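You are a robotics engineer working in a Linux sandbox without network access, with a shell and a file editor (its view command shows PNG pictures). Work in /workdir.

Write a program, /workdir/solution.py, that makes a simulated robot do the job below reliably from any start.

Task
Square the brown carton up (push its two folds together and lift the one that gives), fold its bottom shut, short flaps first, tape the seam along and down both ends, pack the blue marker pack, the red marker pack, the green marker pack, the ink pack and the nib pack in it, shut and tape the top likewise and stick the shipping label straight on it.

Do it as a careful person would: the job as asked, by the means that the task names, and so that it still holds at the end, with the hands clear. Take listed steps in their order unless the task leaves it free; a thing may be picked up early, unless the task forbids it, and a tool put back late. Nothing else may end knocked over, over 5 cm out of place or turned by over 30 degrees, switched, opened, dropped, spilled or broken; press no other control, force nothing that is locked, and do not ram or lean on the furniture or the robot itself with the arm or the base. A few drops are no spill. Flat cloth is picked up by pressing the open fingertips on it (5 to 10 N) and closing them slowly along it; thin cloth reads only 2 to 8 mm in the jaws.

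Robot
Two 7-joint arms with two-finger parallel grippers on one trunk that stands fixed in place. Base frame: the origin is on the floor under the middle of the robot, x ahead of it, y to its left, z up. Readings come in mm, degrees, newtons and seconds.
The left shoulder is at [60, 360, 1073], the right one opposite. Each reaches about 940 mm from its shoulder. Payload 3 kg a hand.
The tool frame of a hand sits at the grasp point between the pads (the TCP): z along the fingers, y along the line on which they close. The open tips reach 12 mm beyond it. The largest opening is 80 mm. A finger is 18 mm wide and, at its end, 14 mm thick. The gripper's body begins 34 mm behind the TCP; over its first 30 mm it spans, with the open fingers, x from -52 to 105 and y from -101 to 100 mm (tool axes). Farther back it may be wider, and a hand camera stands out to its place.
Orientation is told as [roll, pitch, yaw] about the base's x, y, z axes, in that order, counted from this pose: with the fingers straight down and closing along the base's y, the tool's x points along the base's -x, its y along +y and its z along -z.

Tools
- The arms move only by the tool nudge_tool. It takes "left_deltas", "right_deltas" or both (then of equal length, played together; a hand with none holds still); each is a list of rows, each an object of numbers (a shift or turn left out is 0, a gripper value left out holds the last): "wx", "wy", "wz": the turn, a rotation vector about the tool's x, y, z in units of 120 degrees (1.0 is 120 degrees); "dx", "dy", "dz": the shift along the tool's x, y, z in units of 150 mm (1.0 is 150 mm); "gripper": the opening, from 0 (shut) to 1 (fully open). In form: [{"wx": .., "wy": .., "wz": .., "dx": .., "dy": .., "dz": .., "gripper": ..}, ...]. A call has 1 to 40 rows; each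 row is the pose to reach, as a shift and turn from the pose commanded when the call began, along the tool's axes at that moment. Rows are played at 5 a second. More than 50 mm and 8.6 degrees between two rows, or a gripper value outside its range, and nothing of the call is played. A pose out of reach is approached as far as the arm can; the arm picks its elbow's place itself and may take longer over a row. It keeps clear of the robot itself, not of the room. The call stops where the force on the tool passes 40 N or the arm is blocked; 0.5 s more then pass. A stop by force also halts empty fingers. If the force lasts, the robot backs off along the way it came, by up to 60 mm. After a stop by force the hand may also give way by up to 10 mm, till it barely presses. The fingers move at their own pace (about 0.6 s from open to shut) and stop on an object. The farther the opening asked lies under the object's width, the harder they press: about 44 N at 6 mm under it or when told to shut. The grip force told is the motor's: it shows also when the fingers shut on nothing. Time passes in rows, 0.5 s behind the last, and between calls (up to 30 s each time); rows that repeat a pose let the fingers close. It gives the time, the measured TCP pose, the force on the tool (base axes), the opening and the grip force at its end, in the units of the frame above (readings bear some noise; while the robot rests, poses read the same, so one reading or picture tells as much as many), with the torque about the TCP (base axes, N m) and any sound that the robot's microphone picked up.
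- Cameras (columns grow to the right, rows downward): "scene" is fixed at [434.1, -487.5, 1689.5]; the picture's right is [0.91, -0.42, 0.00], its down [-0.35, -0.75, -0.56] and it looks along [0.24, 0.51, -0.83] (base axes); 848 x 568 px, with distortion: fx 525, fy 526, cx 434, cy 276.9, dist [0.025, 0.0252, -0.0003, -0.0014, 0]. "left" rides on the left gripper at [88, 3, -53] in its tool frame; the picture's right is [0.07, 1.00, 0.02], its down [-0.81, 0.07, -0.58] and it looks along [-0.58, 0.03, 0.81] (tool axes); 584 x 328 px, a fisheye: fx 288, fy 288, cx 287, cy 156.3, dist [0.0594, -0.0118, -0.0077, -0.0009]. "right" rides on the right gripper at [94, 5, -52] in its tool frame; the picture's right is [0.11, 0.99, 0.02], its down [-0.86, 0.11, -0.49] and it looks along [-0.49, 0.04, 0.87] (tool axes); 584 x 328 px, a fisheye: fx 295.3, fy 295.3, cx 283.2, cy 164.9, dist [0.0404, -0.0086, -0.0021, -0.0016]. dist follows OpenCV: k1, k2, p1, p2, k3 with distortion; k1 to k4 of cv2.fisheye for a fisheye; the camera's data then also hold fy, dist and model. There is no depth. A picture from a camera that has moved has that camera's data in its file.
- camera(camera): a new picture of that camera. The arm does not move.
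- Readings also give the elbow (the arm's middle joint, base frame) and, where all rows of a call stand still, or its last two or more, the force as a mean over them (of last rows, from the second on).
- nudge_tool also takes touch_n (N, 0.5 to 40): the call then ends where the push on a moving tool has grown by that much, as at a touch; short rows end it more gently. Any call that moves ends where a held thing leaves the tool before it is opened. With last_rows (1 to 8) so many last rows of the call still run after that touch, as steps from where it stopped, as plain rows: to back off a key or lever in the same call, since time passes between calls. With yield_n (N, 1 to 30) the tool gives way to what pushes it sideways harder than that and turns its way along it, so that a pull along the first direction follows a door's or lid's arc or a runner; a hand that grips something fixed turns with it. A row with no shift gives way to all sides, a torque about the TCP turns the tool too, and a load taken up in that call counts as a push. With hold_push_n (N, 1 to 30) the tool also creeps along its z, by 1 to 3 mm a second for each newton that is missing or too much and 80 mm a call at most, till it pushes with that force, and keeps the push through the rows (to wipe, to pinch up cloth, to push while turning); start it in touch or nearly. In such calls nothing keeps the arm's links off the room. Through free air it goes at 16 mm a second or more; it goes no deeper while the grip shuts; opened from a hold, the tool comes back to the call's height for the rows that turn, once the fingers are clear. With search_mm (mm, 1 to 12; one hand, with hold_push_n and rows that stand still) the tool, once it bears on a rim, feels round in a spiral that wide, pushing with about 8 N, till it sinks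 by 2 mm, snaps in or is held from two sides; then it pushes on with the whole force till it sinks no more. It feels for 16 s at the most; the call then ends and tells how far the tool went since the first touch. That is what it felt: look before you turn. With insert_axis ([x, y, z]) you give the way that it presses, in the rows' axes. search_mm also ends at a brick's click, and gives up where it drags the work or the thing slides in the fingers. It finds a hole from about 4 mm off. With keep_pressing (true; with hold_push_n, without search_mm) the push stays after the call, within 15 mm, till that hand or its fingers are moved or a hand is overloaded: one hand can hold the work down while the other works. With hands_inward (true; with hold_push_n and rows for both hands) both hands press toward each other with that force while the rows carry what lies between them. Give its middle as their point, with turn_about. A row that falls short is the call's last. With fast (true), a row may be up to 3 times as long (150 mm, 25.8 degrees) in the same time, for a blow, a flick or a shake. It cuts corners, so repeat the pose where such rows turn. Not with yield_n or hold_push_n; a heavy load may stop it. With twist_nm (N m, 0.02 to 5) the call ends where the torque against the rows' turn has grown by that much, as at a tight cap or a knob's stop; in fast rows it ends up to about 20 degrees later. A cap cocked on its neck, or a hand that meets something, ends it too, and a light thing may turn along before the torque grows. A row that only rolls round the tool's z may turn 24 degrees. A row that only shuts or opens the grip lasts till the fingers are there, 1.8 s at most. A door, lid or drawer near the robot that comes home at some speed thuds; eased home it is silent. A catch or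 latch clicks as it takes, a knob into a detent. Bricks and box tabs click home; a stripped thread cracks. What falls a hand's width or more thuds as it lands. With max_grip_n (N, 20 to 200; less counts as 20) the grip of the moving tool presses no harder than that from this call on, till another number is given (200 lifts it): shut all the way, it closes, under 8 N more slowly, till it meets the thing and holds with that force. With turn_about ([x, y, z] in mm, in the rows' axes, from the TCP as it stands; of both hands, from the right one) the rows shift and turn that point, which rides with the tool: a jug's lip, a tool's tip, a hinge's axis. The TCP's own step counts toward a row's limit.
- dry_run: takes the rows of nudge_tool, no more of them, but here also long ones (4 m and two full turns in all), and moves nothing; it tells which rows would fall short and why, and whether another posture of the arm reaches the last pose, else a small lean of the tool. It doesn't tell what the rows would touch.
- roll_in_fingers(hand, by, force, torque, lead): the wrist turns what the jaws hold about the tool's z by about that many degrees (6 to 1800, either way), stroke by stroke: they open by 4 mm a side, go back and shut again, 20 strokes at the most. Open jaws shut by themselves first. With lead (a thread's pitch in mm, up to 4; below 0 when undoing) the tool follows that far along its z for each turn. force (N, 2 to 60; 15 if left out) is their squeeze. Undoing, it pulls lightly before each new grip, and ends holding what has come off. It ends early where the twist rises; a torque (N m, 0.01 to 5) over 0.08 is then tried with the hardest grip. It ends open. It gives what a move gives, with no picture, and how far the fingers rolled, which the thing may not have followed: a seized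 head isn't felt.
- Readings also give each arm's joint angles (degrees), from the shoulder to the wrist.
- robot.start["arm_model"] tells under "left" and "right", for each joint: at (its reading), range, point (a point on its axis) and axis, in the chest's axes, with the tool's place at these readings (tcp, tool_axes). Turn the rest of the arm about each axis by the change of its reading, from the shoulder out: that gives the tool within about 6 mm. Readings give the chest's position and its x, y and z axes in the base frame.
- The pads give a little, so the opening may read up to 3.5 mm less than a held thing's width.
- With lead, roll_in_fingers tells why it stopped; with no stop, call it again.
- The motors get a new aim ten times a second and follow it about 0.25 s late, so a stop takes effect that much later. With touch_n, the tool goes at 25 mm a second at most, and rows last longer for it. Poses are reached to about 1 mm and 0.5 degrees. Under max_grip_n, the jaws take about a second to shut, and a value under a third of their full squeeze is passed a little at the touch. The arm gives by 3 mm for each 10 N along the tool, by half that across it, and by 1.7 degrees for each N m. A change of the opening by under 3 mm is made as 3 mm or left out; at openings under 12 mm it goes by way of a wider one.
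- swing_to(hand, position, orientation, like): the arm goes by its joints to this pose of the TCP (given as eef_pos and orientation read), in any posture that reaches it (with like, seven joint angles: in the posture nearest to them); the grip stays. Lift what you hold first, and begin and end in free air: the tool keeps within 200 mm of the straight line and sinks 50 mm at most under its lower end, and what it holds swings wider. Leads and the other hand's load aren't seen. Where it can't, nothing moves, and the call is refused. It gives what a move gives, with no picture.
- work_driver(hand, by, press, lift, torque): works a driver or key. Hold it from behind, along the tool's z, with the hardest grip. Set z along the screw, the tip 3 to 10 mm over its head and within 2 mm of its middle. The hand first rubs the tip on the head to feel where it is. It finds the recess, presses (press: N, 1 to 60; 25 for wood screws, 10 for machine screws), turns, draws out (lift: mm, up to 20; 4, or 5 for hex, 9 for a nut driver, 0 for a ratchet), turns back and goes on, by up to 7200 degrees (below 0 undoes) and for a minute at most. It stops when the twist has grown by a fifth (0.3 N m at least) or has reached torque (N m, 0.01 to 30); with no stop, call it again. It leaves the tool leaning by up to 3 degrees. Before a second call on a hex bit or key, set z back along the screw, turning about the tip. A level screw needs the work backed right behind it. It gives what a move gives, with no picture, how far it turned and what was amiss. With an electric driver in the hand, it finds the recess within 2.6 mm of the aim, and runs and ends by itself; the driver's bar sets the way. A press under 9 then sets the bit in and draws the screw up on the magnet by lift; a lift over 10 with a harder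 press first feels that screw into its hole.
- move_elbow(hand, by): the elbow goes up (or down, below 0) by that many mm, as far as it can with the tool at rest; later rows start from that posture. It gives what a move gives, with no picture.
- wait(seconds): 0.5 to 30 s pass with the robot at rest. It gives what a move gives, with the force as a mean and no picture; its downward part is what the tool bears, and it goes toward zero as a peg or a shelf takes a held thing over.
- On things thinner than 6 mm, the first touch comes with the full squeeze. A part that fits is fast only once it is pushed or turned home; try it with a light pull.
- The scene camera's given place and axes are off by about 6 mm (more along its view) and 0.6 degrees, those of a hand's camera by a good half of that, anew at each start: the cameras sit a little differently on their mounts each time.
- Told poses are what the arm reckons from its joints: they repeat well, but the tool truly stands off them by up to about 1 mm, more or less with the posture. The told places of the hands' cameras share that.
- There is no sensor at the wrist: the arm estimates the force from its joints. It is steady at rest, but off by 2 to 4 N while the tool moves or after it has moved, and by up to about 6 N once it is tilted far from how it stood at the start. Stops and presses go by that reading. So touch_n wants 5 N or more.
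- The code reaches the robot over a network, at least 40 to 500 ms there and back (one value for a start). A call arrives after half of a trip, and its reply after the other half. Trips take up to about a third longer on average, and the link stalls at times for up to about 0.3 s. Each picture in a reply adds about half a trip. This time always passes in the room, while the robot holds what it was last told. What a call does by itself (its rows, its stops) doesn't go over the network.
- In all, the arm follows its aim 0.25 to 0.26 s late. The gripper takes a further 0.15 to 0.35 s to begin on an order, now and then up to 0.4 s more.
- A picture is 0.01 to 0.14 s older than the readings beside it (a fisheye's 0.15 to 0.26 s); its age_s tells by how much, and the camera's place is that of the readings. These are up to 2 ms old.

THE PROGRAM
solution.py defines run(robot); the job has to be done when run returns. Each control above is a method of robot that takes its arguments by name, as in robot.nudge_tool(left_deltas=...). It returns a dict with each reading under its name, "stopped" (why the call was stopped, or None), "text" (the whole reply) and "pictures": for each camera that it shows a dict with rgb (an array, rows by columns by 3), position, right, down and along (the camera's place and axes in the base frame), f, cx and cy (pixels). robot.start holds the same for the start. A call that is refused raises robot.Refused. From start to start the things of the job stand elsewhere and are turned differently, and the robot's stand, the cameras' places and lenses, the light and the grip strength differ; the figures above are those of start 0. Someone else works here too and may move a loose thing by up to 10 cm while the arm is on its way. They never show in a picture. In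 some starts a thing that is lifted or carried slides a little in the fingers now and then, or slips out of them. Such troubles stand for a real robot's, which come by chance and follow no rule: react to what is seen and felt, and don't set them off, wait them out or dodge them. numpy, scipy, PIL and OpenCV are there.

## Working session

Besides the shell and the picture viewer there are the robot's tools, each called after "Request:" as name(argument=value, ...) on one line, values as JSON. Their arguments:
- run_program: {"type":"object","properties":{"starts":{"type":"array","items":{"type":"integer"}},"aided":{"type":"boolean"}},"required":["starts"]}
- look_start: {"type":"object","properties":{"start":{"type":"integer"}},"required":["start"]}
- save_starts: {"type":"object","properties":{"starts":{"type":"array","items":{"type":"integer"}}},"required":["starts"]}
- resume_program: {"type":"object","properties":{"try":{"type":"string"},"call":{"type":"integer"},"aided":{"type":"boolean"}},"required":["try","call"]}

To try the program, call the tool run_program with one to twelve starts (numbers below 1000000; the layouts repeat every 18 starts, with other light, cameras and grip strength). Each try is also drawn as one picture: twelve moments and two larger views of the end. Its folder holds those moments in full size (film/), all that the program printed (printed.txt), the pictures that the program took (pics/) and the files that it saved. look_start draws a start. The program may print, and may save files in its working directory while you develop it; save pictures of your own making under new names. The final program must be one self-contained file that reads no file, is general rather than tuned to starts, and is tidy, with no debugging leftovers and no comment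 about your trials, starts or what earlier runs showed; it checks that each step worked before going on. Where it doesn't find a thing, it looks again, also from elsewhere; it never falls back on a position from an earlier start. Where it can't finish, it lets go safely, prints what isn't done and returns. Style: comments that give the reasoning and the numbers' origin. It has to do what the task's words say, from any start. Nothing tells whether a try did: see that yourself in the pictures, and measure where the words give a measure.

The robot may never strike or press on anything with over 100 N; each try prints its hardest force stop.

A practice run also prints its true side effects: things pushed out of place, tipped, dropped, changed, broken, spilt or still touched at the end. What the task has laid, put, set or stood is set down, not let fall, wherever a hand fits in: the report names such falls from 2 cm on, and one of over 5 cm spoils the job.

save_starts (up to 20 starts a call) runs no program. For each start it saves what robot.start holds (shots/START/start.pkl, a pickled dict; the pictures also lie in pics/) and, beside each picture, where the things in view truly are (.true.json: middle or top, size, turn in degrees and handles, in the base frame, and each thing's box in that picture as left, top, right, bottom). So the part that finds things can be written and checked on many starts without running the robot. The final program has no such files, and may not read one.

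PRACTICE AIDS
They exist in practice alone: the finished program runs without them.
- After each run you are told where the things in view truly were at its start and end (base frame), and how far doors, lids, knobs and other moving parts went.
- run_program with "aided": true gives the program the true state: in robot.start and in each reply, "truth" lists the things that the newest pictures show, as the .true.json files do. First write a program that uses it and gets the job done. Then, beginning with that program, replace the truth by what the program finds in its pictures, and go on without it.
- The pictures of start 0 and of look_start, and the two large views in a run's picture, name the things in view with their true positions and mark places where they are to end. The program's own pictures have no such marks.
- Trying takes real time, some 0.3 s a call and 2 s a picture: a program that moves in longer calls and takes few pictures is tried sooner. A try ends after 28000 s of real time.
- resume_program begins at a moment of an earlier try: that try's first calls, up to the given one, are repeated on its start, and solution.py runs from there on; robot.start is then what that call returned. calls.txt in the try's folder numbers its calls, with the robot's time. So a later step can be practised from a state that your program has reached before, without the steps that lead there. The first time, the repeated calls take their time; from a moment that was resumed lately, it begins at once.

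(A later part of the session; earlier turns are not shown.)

View /workdir/tmp/m.png

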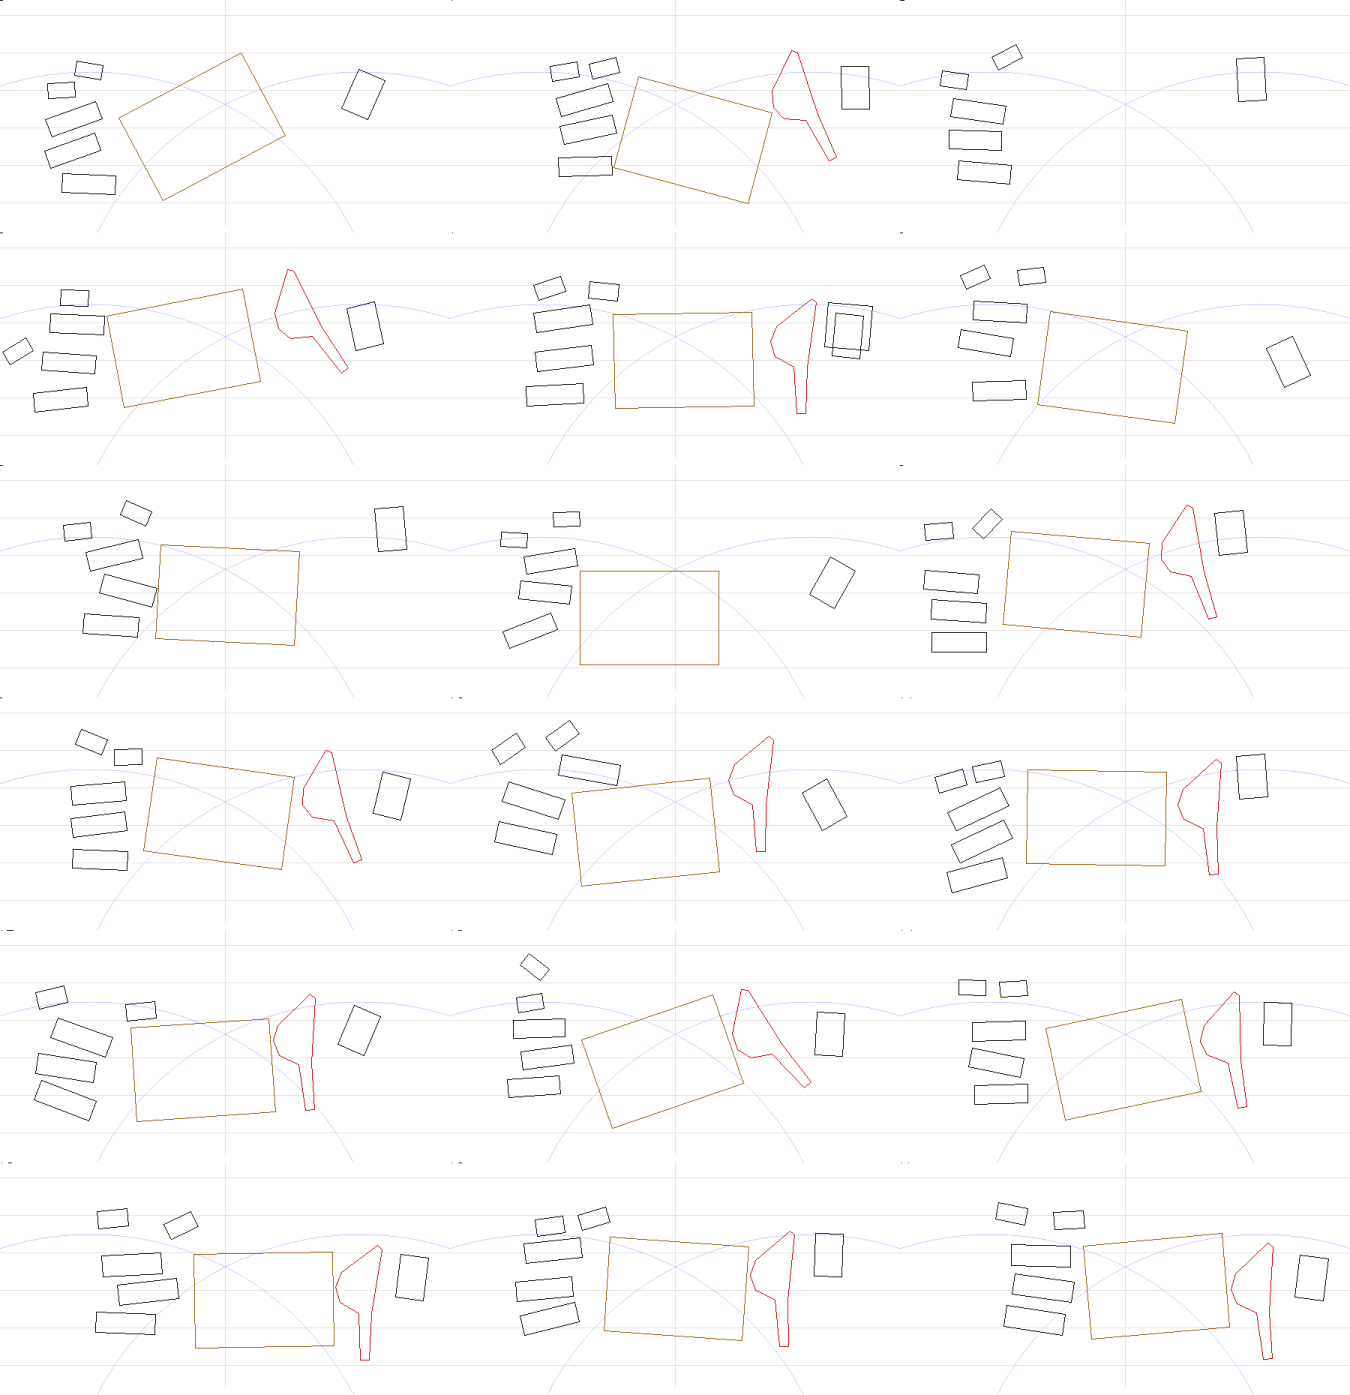

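```bash
cd /workdir && ls dev runs
```

```text
dev:
exp1.py
exp2.py
exp3.py
exp4.py
exp5.py
kin.py
lib.py
log.sh
mk.sh
mont.py
see.sh
tools.py

runs:
002_start15
003_start6
004_start4
005_start4
006_start4
007_start4
008_start4
009_start4
010_start4
011_start4
012_start4
013_start4
014_start4
015_start4
016_start4
017_start4
018_start4
019_start4
020_start4
021_start4
022_start4
023_start4
024_start4
025_start4
026_start4
027_start4
028_start4
029_start4
030_start4
031_start4
032_start4
033_start4
034_start4
035_start4
036_start4
037_start4
038_start4
039_start4
040_start4
041_start4
042_start4
043_start4
044_start4
045_start4
046_start4
```

```bash
cd /workdir && cat dev/lib.py dev/exp4.py dev/exp5.py dev/mk.sh dev/log.sh dev/see.sh
```

```text
import json
import numpy as np
import cv2
from scipy.spatial.transform import Rotation as Rot, Slerp

R0 = np.diag([-1.0, 1.0, -1.0])
HANDS = ('left', 'right')
np.set_printoptions(precision=1, suppress=True, linewidth=160)


def rpy(roll=0.0, pitch=0.0, yaw=0.0):
    return Rot.from_euler('xyz', [roll, pitch, yaw], degrees=True).as_matrix() @ R0


def rot(axis, deg):
    a = {'x': [1, 0, 0], 'y': [0, 1, 0], 'z': [0, 0, 1]}[axis] if isinstance(axis, str) else axis
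    a = np.array(a, float)
    return Rot.from_rotvec(a / np.linalg.norm(a) * np.radians(deg)).as_matrix()


def V(*a):
    return np.array(a, float)


def ang(Ra, Rb):
    return np.degrees(Rot.from_matrix(Ra.T @ Rb).magnitude())


class Bot:
    def __init__(self, robot):
        self.r = robot
        self.last = robot.start
        self.cmd = {h: self.pose(h) for h in HANDS}
        self.truth = {}
        self.n = 0
        self.note(robot.start)

    def note(self, rep):
        if 'left_eef_pos' in rep:
            self.last = rep
        tr = rep.get('truth')
        if tr:
            if isinstance(tr, dict):
                tr = tr.get('things', tr)
            if isinstance(tr, dict):
                tr = [x for v in tr.values() for x in (v['things'] if isinstance(v, dict) else v)]
            self.fresh = tr
            for x in tr:
                self.truth[x['name']] = x
        return rep

    def pose(self, h):
        return V(*self.last[h + '_eef_pos']), rpy(*self.last[h + '_orientation'])

    def force(self, h):
        return V(*self.last[h + '_wrist_force'])

    def show(self, tag='', hands=HANDS):
        L = self.last
        s = f"[{self.n}] {tag} t={L['t']:.1f} stop={L['stopped']}"
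        for h in hands:
            s += f"\n    {h[0]} p={L[h+'_eef_pos']} o={L[h+'_orientation']} err={self.pose(h)[0]-self.cmd[h][0]} F={L[h+'_wrist_force']} gap={L[h+'_finger_gap']} q={[round(a) for a in L[h+'_joint angles']]}"
        extra = [l for l in L['text'].split('\n') if not l.startswith(('left_', 'right_', 'chest', 't:'))]
        print(s, ' | '.join(extra)[:400])

    def cam(self, c):
        self.n += 1
        return self.note(self.r.camera(camera=c))['pictures'][c]

    def carton(self):
        out = []
        for x in self.fresh:
            if x['name'] == 'brown carton':
                out.append(f"body c={x['centre']} yaw={x['yaw']} tilt={x['tilt']}")
            elif 'carton' in x['name'] and 'now' in x:
                out.append(x['name'][13:].replace(' flap', '').replace('bottom', 'B').replace('top', 'T') + f"={x['now']:.0f}")
        print('    TRUTH', ', '.join(sorted(set(out))))

    def play(self, rows, **kw):
        """rows: {hand: [(p, R, gap or None), ...]} absolute"""
        n = len(next(iter(rows.values())))
        for i in range(0, n, 40):
            args = dict(kw)
            for h, rs in rows.items():
                p0, Ra = self.cmd[h]
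                out = []
                for p, R, g in rs[i:i + 40]:
                    d = Ra.T @ (p - p0) / 150
                    w = np.degrees(Rot.from_matrix(Ra.T @ R).as_rotvec()) / 120
                    row = dict(dx=d[0], dy=d[1], dz=d[2], wx=w[0], wy=w[1], wz=w[2])
                    if g is not None:
                        row['gripper'] = min(1, max(0, g / 80))
                    out.append({k: float(v) for k, v in row.items()})
                args[h + '_deltas'] = out
            self.n += 1
            rep = self.note(self.r.nudge_tool(**args))
            if 'out of reach' in rep['text']:
                self.show('REACH')
                raise RuntimeError('out of reach')
            for h, rs in rows.items():
                self.cmd[h] = self.pose(h) if rep['stopped'] else tuple(rs[i:i + 40][-1][:2])
            if rep['stopped']:
                break
        return rep

    def go(self, left=None, right=None, step=30.0, turn=7.0, hold=0, **kw):
        """each of left/right: (p, R[, gap]) or list of these, of equal length"""
        way = {h: (w if isinstance(w, list) else [w]) for h, w in (('left', left), ('right', right)) if w is not None}
        rows = {h: [] for h in way}
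        cur = {h: self.cmd[h] for h in way}
        for k in range(len(next(iter(way.values())))):
            tgt = {}
            for h in way:
                w = way[h][k]
                tgt[h] = (cur[h][0] if w[0] is None else np.array(w[0], float), cur[h][1] if w[1] is None else w[1], w[2] if len(w) > 2 else None)
            n = max(1, int(np.ceil(max(max(np.linalg.norm(tgt[h][0] - cur[h][0]) / step, ang(tgt[h][1], cur[h][1]) / turn) for h in way))))
            for h in way:
                rv = Rot.from_matrix(cur[h][1].T @ tgt[h][1]).as_rotvec()
                for j in range(1, n + 1):
                    s = j / n
                    rows[h].append((cur[h][0] + s * (tgt[h][0] - cur[h][0]), cur[h][1] @ Rot.from_rotvec(rv * s).as_matrix(), tgt[h][2]))
                cur[h] = tgt[h][:2]
        for h in way:
            rows[h] += [rows[h][-1]] * hold
        return self.play(rows, **kw)

    def grip(self, h, gap, **kw):
        return self.play({h: [self.cmd[h] + (gap,)] * 4}, **kw)

    def swing(self, h, p, R, like=None):
        o = Rot.from_matrix(R @ R0.T).as_euler('xyz', degrees=True)
        kw = {} if like is None else dict(like=[float(a) for a in like])
        self.n += 1
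        rep = self.note(self.r.swing_to(hand=h, position=[float(a) for a in p], orientation=[float(a) for a in o], **kw))
        self.cmd[h] = self.pose(h) if rep['stopped'] else (np.array(p, float), R)
        return rep

    def wait(self, s):
        self.n += 1
        return self.note(self.r.wait(seconds=s))


def project(c, P):
    P = np.asarray(P, float)
    q = (P - np.asarray(c['position'])) @ np.array([c['right'], c['down'], c['along']]).T
    d = np.asarray(c['dist'], float)
    if c['model'] == 'fisheye':
        r = np.hypot(q[..., 0], q[..., 1]) + 1e-9
        t = np.arctan2(r, q[..., 2])
        td = t * (1 + d[0] * t**2 + d[1] * t**4 + d[2] * t**6 + d[3] * t**8)
        x, y = q[..., 0] / r * td, q[..., 1] / r * td
    else:
        a, b = q[..., 0] / q[..., 2], q[..., 1] / q[..., 2]
        r2 = a * a + b * b
        k = 1 + d[0] * r2 + d[1] * r2**2 + d[4] * r2**3
        x = a * k + 2 * d[2] * a * b + d[3] * (r2 + 2 * a * a)
        y = b * k + d[2] * (r2 + 2 * b * b) + 2 * d[3] * a * b
    return np.stack([c['f'] * x + c['cx'], c['fy'] * y + c['cy']], -1)


def rays(c, uv):
    uv = np.asarray(uv, float).reshape(-1, 1, 2)
    K = np.array([[c['f'], 0, c['cx']], [0, c['fy'], c['cy']], [0, 0, 1]])
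    d = np.asarray(c['dist'], float)
    xy = (cv2.fisheye.undistortPoints(uv, K, d) if c['model'] == 'fisheye' else cv2.undistortPoints(uv, K, d)).reshape(-1, 2)
    v = np.c_[xy, np.ones(len(xy))] @ np.array([c['right'], c['down'], c['along']])
    return v / np.linalg.norm(v, axis=1, keepdims=True)


def on_z(c, uv, z):
    v = rays(c, uv)
    o = np.asarray(c['position'])
    return o + v * ((z - o[2]) / v[:, 2:3])


import builtins
LOG = []
def print(*a):
    if __name__ == 'lib':
        return builtins.print(*a)
    if not LOG:
        LOG.append(open('log.txt', 'w'))
    builtins.print(*a, file=LOG[0], flush=True)


def tipped(R, tip, off=(0, 0, 12)):
    return tip - R @ np.array(off, float)


def brief(b, tag):
    T = {x['name']: x for x in b.fresh}
    c = T.get('brown carton')
    s = f"{b.n} {tag} t={b.last['t']:.0f}" + (f" STOP {b.last['stopped']}" if b.last['stopped'] else '')
    for h in HANDS:
        s += f" {h[0]}F={np.round(b.force(h)).astype(int).tolist()} e={np.linalg.norm(b.pose(h)[0]-b.cmd[h][0]):.1f} g={b.last[h+'_finger_gap']:.1f}".replace(', ', ',')
    if c:
        s += f" c={[round(a) for a in c['centre']]} yaw={c['yaw']:.0f} tilt={c['tilt']}".replace(', ', ',')
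    for n, x in sorted(T.items()):
        if 'now' in x and (abs(x['now']) > 1.5) and not ('back wall' in n and 'brown carton left wall' in T):
            s += ' ' + ''.join(w[0] for w in n.split()[2:4]) + f"={x['now']:.0f}"
    print(s)


def look(b, h, eye, target, up=(0, 0, 1)):
    """TCP pose that puts the hand's camera at eye, looking at target, picture-up along up"""
    a = V(*target) - V(*eye); a /= np.linalg.norm(a)
    r = np.cross(a, V(*up)); r /= np.linalg.norm(r)
    d = np.cross(a, r)
    al = V(-.53, 0, .85); al /= np.linalg.norm(al); ri = V(0, 1, 0)
    R = np.column_stack([r, d, a]) @ np.column_stack([ri, np.cross(al, ri), al]).T
    return V(*eye) - R @ V(91, 4, -52), R
def gun(b,tag):
    g=b.truth['red tape gun']
    extra=[l for l in b.last['text'].split('\n') if not l.startswith(('left', 'right', 'chest', 't:'))]
    print(b.n,tag,'e',b.pose('right')[0]-b.cmd['right'][0],'F',b.force('right'),'T',b.last['right_torque'],'gap',b.last['right_finger_gap'],'|',g['tilt'],g['foot_top_z'][0],extra or '',[x for x in b.fresh if 'tape' in x['name'] and 'gun' not in x['name']] or '')
GRIP=V(-43,-17,31); ROLLER=V(141.5,-50.5,29); TG=rpy(0,-8,0)
UP=np.column_stack([(0,0,-1),(1,0,0),(0,-1,0)]).astype(float)
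def gp(p,G,pt=ROLLER):
    return (np.array(p,float)+G@(GRIP-pt), G@TG)
def lab(b,tag):
    extra=[l for l in b.last['text'].split('\n') if not l.startswith(('left', 'right', 'chest', 't:'))]
    print(b.n,tag,'e',b.pose('right')[0]-b.cmd['right'][0],'F',b.force('right'),b.force('left'),'gap',b.last['right_finger_gap'],[round(a) for a in b.last['right_joint angles']],[(x['centre'],x['yaw'],x['tilt']) for x in b.fresh if 'shipping' in x['name']],extra)
def short_path(H, n, R, depth=11):
    """H hinge point, n inward unit"""
    Z=V(0,0,1); out=[]
    for a in range(0,91,10):
        s,c=np.sin(np.radians(a)),np.cos(np.radians(a)); r=58
        out.append((tipped(R,H+n*(r*s-3.5*c-14)+Z*(r*c+3.5*s)),R))
    out.append((tipped(R,H+n*36-Z*depth),R))
    return out
def long_path(H,n,R,r=50,top=90,a0=0):
    Z=V(0,0,1); out=[]
    for a in list(range(a0,top,10))+[top]:
        s,c=np.sin(np.radians(a)),np.cos(np.radians(a))
        d=n*s+Z*c; m=-n*c+Z*s
        e=min((R@V(k*9,0,12) for k in(-1,1)),key=lambda e:e@m)
        tip=R@V(0,0,12)
        out.append((H+d*r+m*(3.5+(tip-e)@m)-tip,R))
    return out
#!/bin/bash
cat /workdir/dev/lib.py "$@" > /workdir/solution.py
python3 -m py_compile /workdir/solution.py
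#!/bin/bash
d=$(ls -d /workdir/runs/* | tail -1); echo $d
sed -E 's/ (left|right) joints allow.*//; s/ o=\[[^]]*\]//; s/ stop=None//; s/ (bb|fb|lb|rb|lw|rw|bw)=90//g' $d/log.txt | cut -c1-${1:-240}
#!/bin/bash
# usage: see.sh cols scale [glob]
d=$(ls -d /workdir/runs/* | tail -1); /workdir/dev/log.sh; rm -f /workdir/tmp/m.png
python3 /workdir/dev/mont.py /workdir/tmp/m.png $1 $2 "$d/pics/${3:-*.png}" 2>&1 | tail -1
```

```bash
cd /workdir && n=$(wc -l < dev/lib.py); for r in 009 011 012 020 024 028; do echo "=== $r"; awk '/^def run/,0' runs/${r}_start4/solution.py; done
```

```text
=== 009
def run(robot):
    b = Bot(robot)
    c = b.truth['brown carton']
    z0 = 740
    Rz = rot('z', c['yaw']+90)
    O = V(c['centre'][0], c['centre'][1], z0)
    W = lambda x, y, z: O + Rz @ V(x, y, z)
    RL = Rz @ rpy(0, 0, -90)
    RR = Rz @ rpy(0, 0, -90)
    PL = lambda y, z: tipped(RL, W(0, y, z), (-9, 0, 12))
    PR = lambda y, z: tipped(RR, W(0, y, z), (9, 0, 12))
    b.go(left=(PL(136, 100), RL, 0), right=(PR(-268, 100), RR, 0))
    b.go(left=(PL(136, 2), RL), right=(PR(-268, 2), RR), step=15)
    b.go(right=[(PR(-236, 2), RR),(PR(-240, 2), RR),(PR(-240, 100), RR)], step=8)
    brief(b,'shifted')
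    c = b.truth['brown carton']
    O = V(c['centre'][0], c['centre'][1], z0)
    RR = Rz @ rpy(9, 0, 0)
    PR = lambda y, z: tipped(RR, W(0, y, z), (0, -40, 12))
    b.go(right=(PR(-264, 100), RR, 80))
    b.go(right=(PR(-264, 3.5), RR), step=15)
    b.go(left=(PL(95, 2), RL), right=(PR(-245, 3.5), RR), step=4, hold=3)
    brief(b,'squeezed')
    def arc(a, sq, dz=0, sh=0):
        r=np.radians(a)
        return (PL(110-sq/2+sh, 2), RL), (PR(-110-150*np.cos(r)-3.5*np.sin(r)+sq/2+sh, -1.7+150*np.sin(r)+dz), RR)
    for a, sq in ((4,30),(8,26),(14,14),(22,9),(32,7),(42,6)):
        l, r = arc(a, sq)
        b.go(left=l, right=r, step=6, hold=3); brief(b, f'{a}')
    if b.truth['brown carton left wall']['now']<20: return
    RL = Rz @ rot('x',-28) @ rpy(0, 0, -90)
    for a, sq, sh in ((52,6,-50),(62,6,-60),(72,6,-60),(80,3,-60)):
        l, r = arc(a, sq, 0, sh)
        b.go(left=l, right=r, step=6, hold=3); brief(b, f'{a}')
    b.cam('right')
    b.go(left=(PL(70,2),RL),right=arc(88,0,-7,-60)[1], step=6, hold=3); brief(b,'press')
    b.go(left=(PL(250,200),RL)); brief(b,'left away')
    prev=88
    for top in (100,120,140,155):
        b.go(right=[arc(a,0,-7,-60)[1] for a in np.linspace(prev,top,8)], step=10, hold=3); brief(b,f'over {top}')
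        for a in range(top-10,70,-15):
            b.go(right=arc(a,0,-2,-60)[1], step=10, hold=3); brief(b,f'   back {a}')
            prev=a
    b.cam('right')
=== 011
def run(robot):
    b = Bot(robot)
    z0 = 740
    Rz = rot('z', 1)
    O = V(698, 21, z0)
    W = lambda x, y, z: O + Rz @ V(x, y, z)
    RR = Rz @ rpy(5, 0, 0)
    PR = lambda y, z: tipped(RR, W(0, y, z), (0, -40, 12))
    def arc(a, dz=0, dy=0):
        r=np.radians(a)
        return (PR(-110-150*np.cos(r)-3.5*np.sin(r)+dy, 2.3+150*np.sin(r)+dz), RR)
    brief(b,'start')
    prev=98
    for top in (120,135,150):
        b.go(right=[arc(a,-8) for a in np.linspace(prev,top,6)], step=10, hold=3); brief(b,f'over {top}')
        prev=top
    for a in (140,130,120,110,100,90,80):
        b.go(right=arc(a,-3), step=5, hold=3); brief(b,f'   back {a}')
    b.go(right=arc(80,-3,-40), step=4, hold=3); brief(b,f'   off')
    b.go(right=arc(80,100,-40), hold=3); brief(b,f'   up')
    for i in range(3):
        b.wait(20); brief(b,'wait')
    b.cam('right')
=== 012
def run(robot):
    b = Bot(robot)
    p,R=b.cmd['right']
    for k in range(1,5):
        b.go(right=(p+V(0,-32,20)*k,R),step=5,hold=3); brief(b,'rel')
    b.go(right=(p+V(0,-140,150),R),step=10,hold=3); brief(b,'rel')
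    b.wait(20); brief(b,'wait')
    b.go(left=(V(450,450,1050),rpy()),right=(V(640,-336,900),rpy(0,0,1)))
    b.go(right=(V(640,-336,769),rpy(0,0,1),60),step=15)
    b.grip('right',0); b.show('grip',['right']); print(b.last['right_grip_force'])
    b.go(right=(V(640,-336,900),rpy(0,0,1)),step=15,hold=3); b.show('lift',['right']); print(b.last['right_torque'])
    print(b.truth['red tape gun'])
    b.cam('right')
    b.cam('scene')
    print(b.truth['red tape gun'])
=== 020
def run(robot):
    b = Bot(robot)
    f=b.truth['brown carton back bottom flap']
    c=V(*f['centre'])
    R=rot('y',-90)@rpy(0,0,90)
    b.go(left=(V(450,400,1050),None),right=(V(520,-40,1080),rpy(0,0,90)))
    b.go(right=(V(520,-40,1080),R)); b.show('',['right'])
    b.go(right=(c+V(-80,0,0),R,50)); brief(b,'pre')
    b.go(right=(c+V(-12,0,0),R,50),step=10); b.grip('right',0); brief(b,'grip')
    p=c+V(-12,0,0)
    b.go(right=(p+V(0,0,100),rot('y',30)@R),hold=5,step=15); brief(b,'30')
    b.go(right=(p+V(0,0,180),rot('y',60)@R),hold=5,step=15); brief(b,'60')
    b.go(right=(p+V(0,0,180),rot('y',90)@R),hold=10); brief(b,'90'); b.show('',['right'])
    b.cam('scene')
    b.go(right=(p+V(0,0,180),rot('y',70)@R),hold=10); brief(b,'70');b.show('',['right'])
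    b.cam('scene')
=== 024
def run(robot):
    b = Bot(robot)
    b.go(left=(b.cmd['left'][0]+V(0,20,90),None))
    p=V(561,50,972)
    b.go(left=(p+V(0,0,70),rpy(0,0,-90),40)); b.go(left=(p,None),step=10); b.grip('left',0); brief(b,'pinch')
    b.grip('right',30); b.go(right=(V(715,-125,1040),None))
    RR=rot('x',30)@rpy()
    P=short_path(V(638,-145,913),V(0,1,0),RR,depth=5)
    b.go(right=(P[0][0]+V(0,-35,80),RR,0)); b.go(right=(P[0][0]+V(0,-25,0),RR),hold=3); brief(b,'pre')
    for k in (1,4,7,10,11):
        b.go(right=P[max(0,k-3) if k<11 else 10:k],hold=4,step=6); brief(b,f'k{k}')
    b.go(right=(P[-1][0]+V(0,-40,140),RR)); brief(b,'up')
    RR=rpy(0,0,180)
    b.go(right=(V(720,-150,1070),rpy(0,0,90)))
    PR=long_path(V(713,-80,917),V(-1,0,0),RR)
    b.go(right=(PR[0][0]+V(20,0,80),RR,0))
    b.go(right=(PR[0][0]+V(20,0,0),RR),hold=3); brief(b,'pre')
    for k in range(10):
        b.go(right=PR[k],hold=3,step=5); brief(b,f'k{k}')
        if b.last['stopped']: break
    b.cam('scene')
=== 028
def run(robot):
    b = Bot(robot); brief(b,'')
    b.grip('left',30); b.go(left=(V(561,50,1040),None)); b.go(left=(V(520,200,1060),rpy()))
    S=rot('x',-80)@rpy(0,0,90)
    def side(H,a,out=0):
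        Q=rot('y',a); return (H+Q@V(0,out,62),Q@S)
    H=V(562,-31+110-9,917)
    b.go(left=(H+V(0,80,120),S,30)); b.go(left=side(H,0,50)); b.go(left=side(H,0),step=10); b.grip('left',0); brief(b,'side')
    RR=rpy(0,0,180)
    b.go(right=(V(680,-100,1070),rpy(0,0,90),80))
    c=V(679,-37,913)
    def pose(u,h,t):
        R=rot('x',-t)@RR      # right finger low
        e=R@V(0,-54,12)
        return (c+V(0,u,h)-e,R)
    b.go(right=pose(72,120,25))
    for u,h,t in ((68,50,25),(56,30,25),(46,8,25),(46,6,18),(50,4,10),(54,1,0)):
        b.go(right=pose(u,h,t),hold=3,step=6); brief(b,f'{u} {h} {t}')
    for a in (10,25,45,60,70):
        b.go(left=side(H,a),hold=3,turn=4); brief(b,f'a{a}'); print(b.last['left_torque'])
    b.cam('scene')
    b.go(right=pose(54,120,0)); brief(b,'up')
    b.go(right=(V(650,-300,1080),rpy(0,0,90),80))
    b.go(left=side(H,40),hold=3); brief(b,'back');  b.grip('left',30); b.go(left=side(H,40,50)); brief(b,'rel')
    H=V(*b.truth['brown carton back bottom flap']['pivot'])+V(1.7,101,0)
    b.go(left=side(H,0,50)); b.go(left=side(H,0),step=10); b.grip('left',0); brief(b,'side')
    for a in (10,25,45,60,70):
        b.go(left=side(H,-a),hold=3,turn=4); brief(b,f'a{a}'); print(b.last['left_torque'])
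    b.go(left=side(H,-40),hold=3); brief(b,'back');  b.grip('left',30); b.go(left=side(H,-40,50)); brief(b,'rel')
    b.go(left=(H+V(-100,120,120),S))
    b.cam('scene')
```

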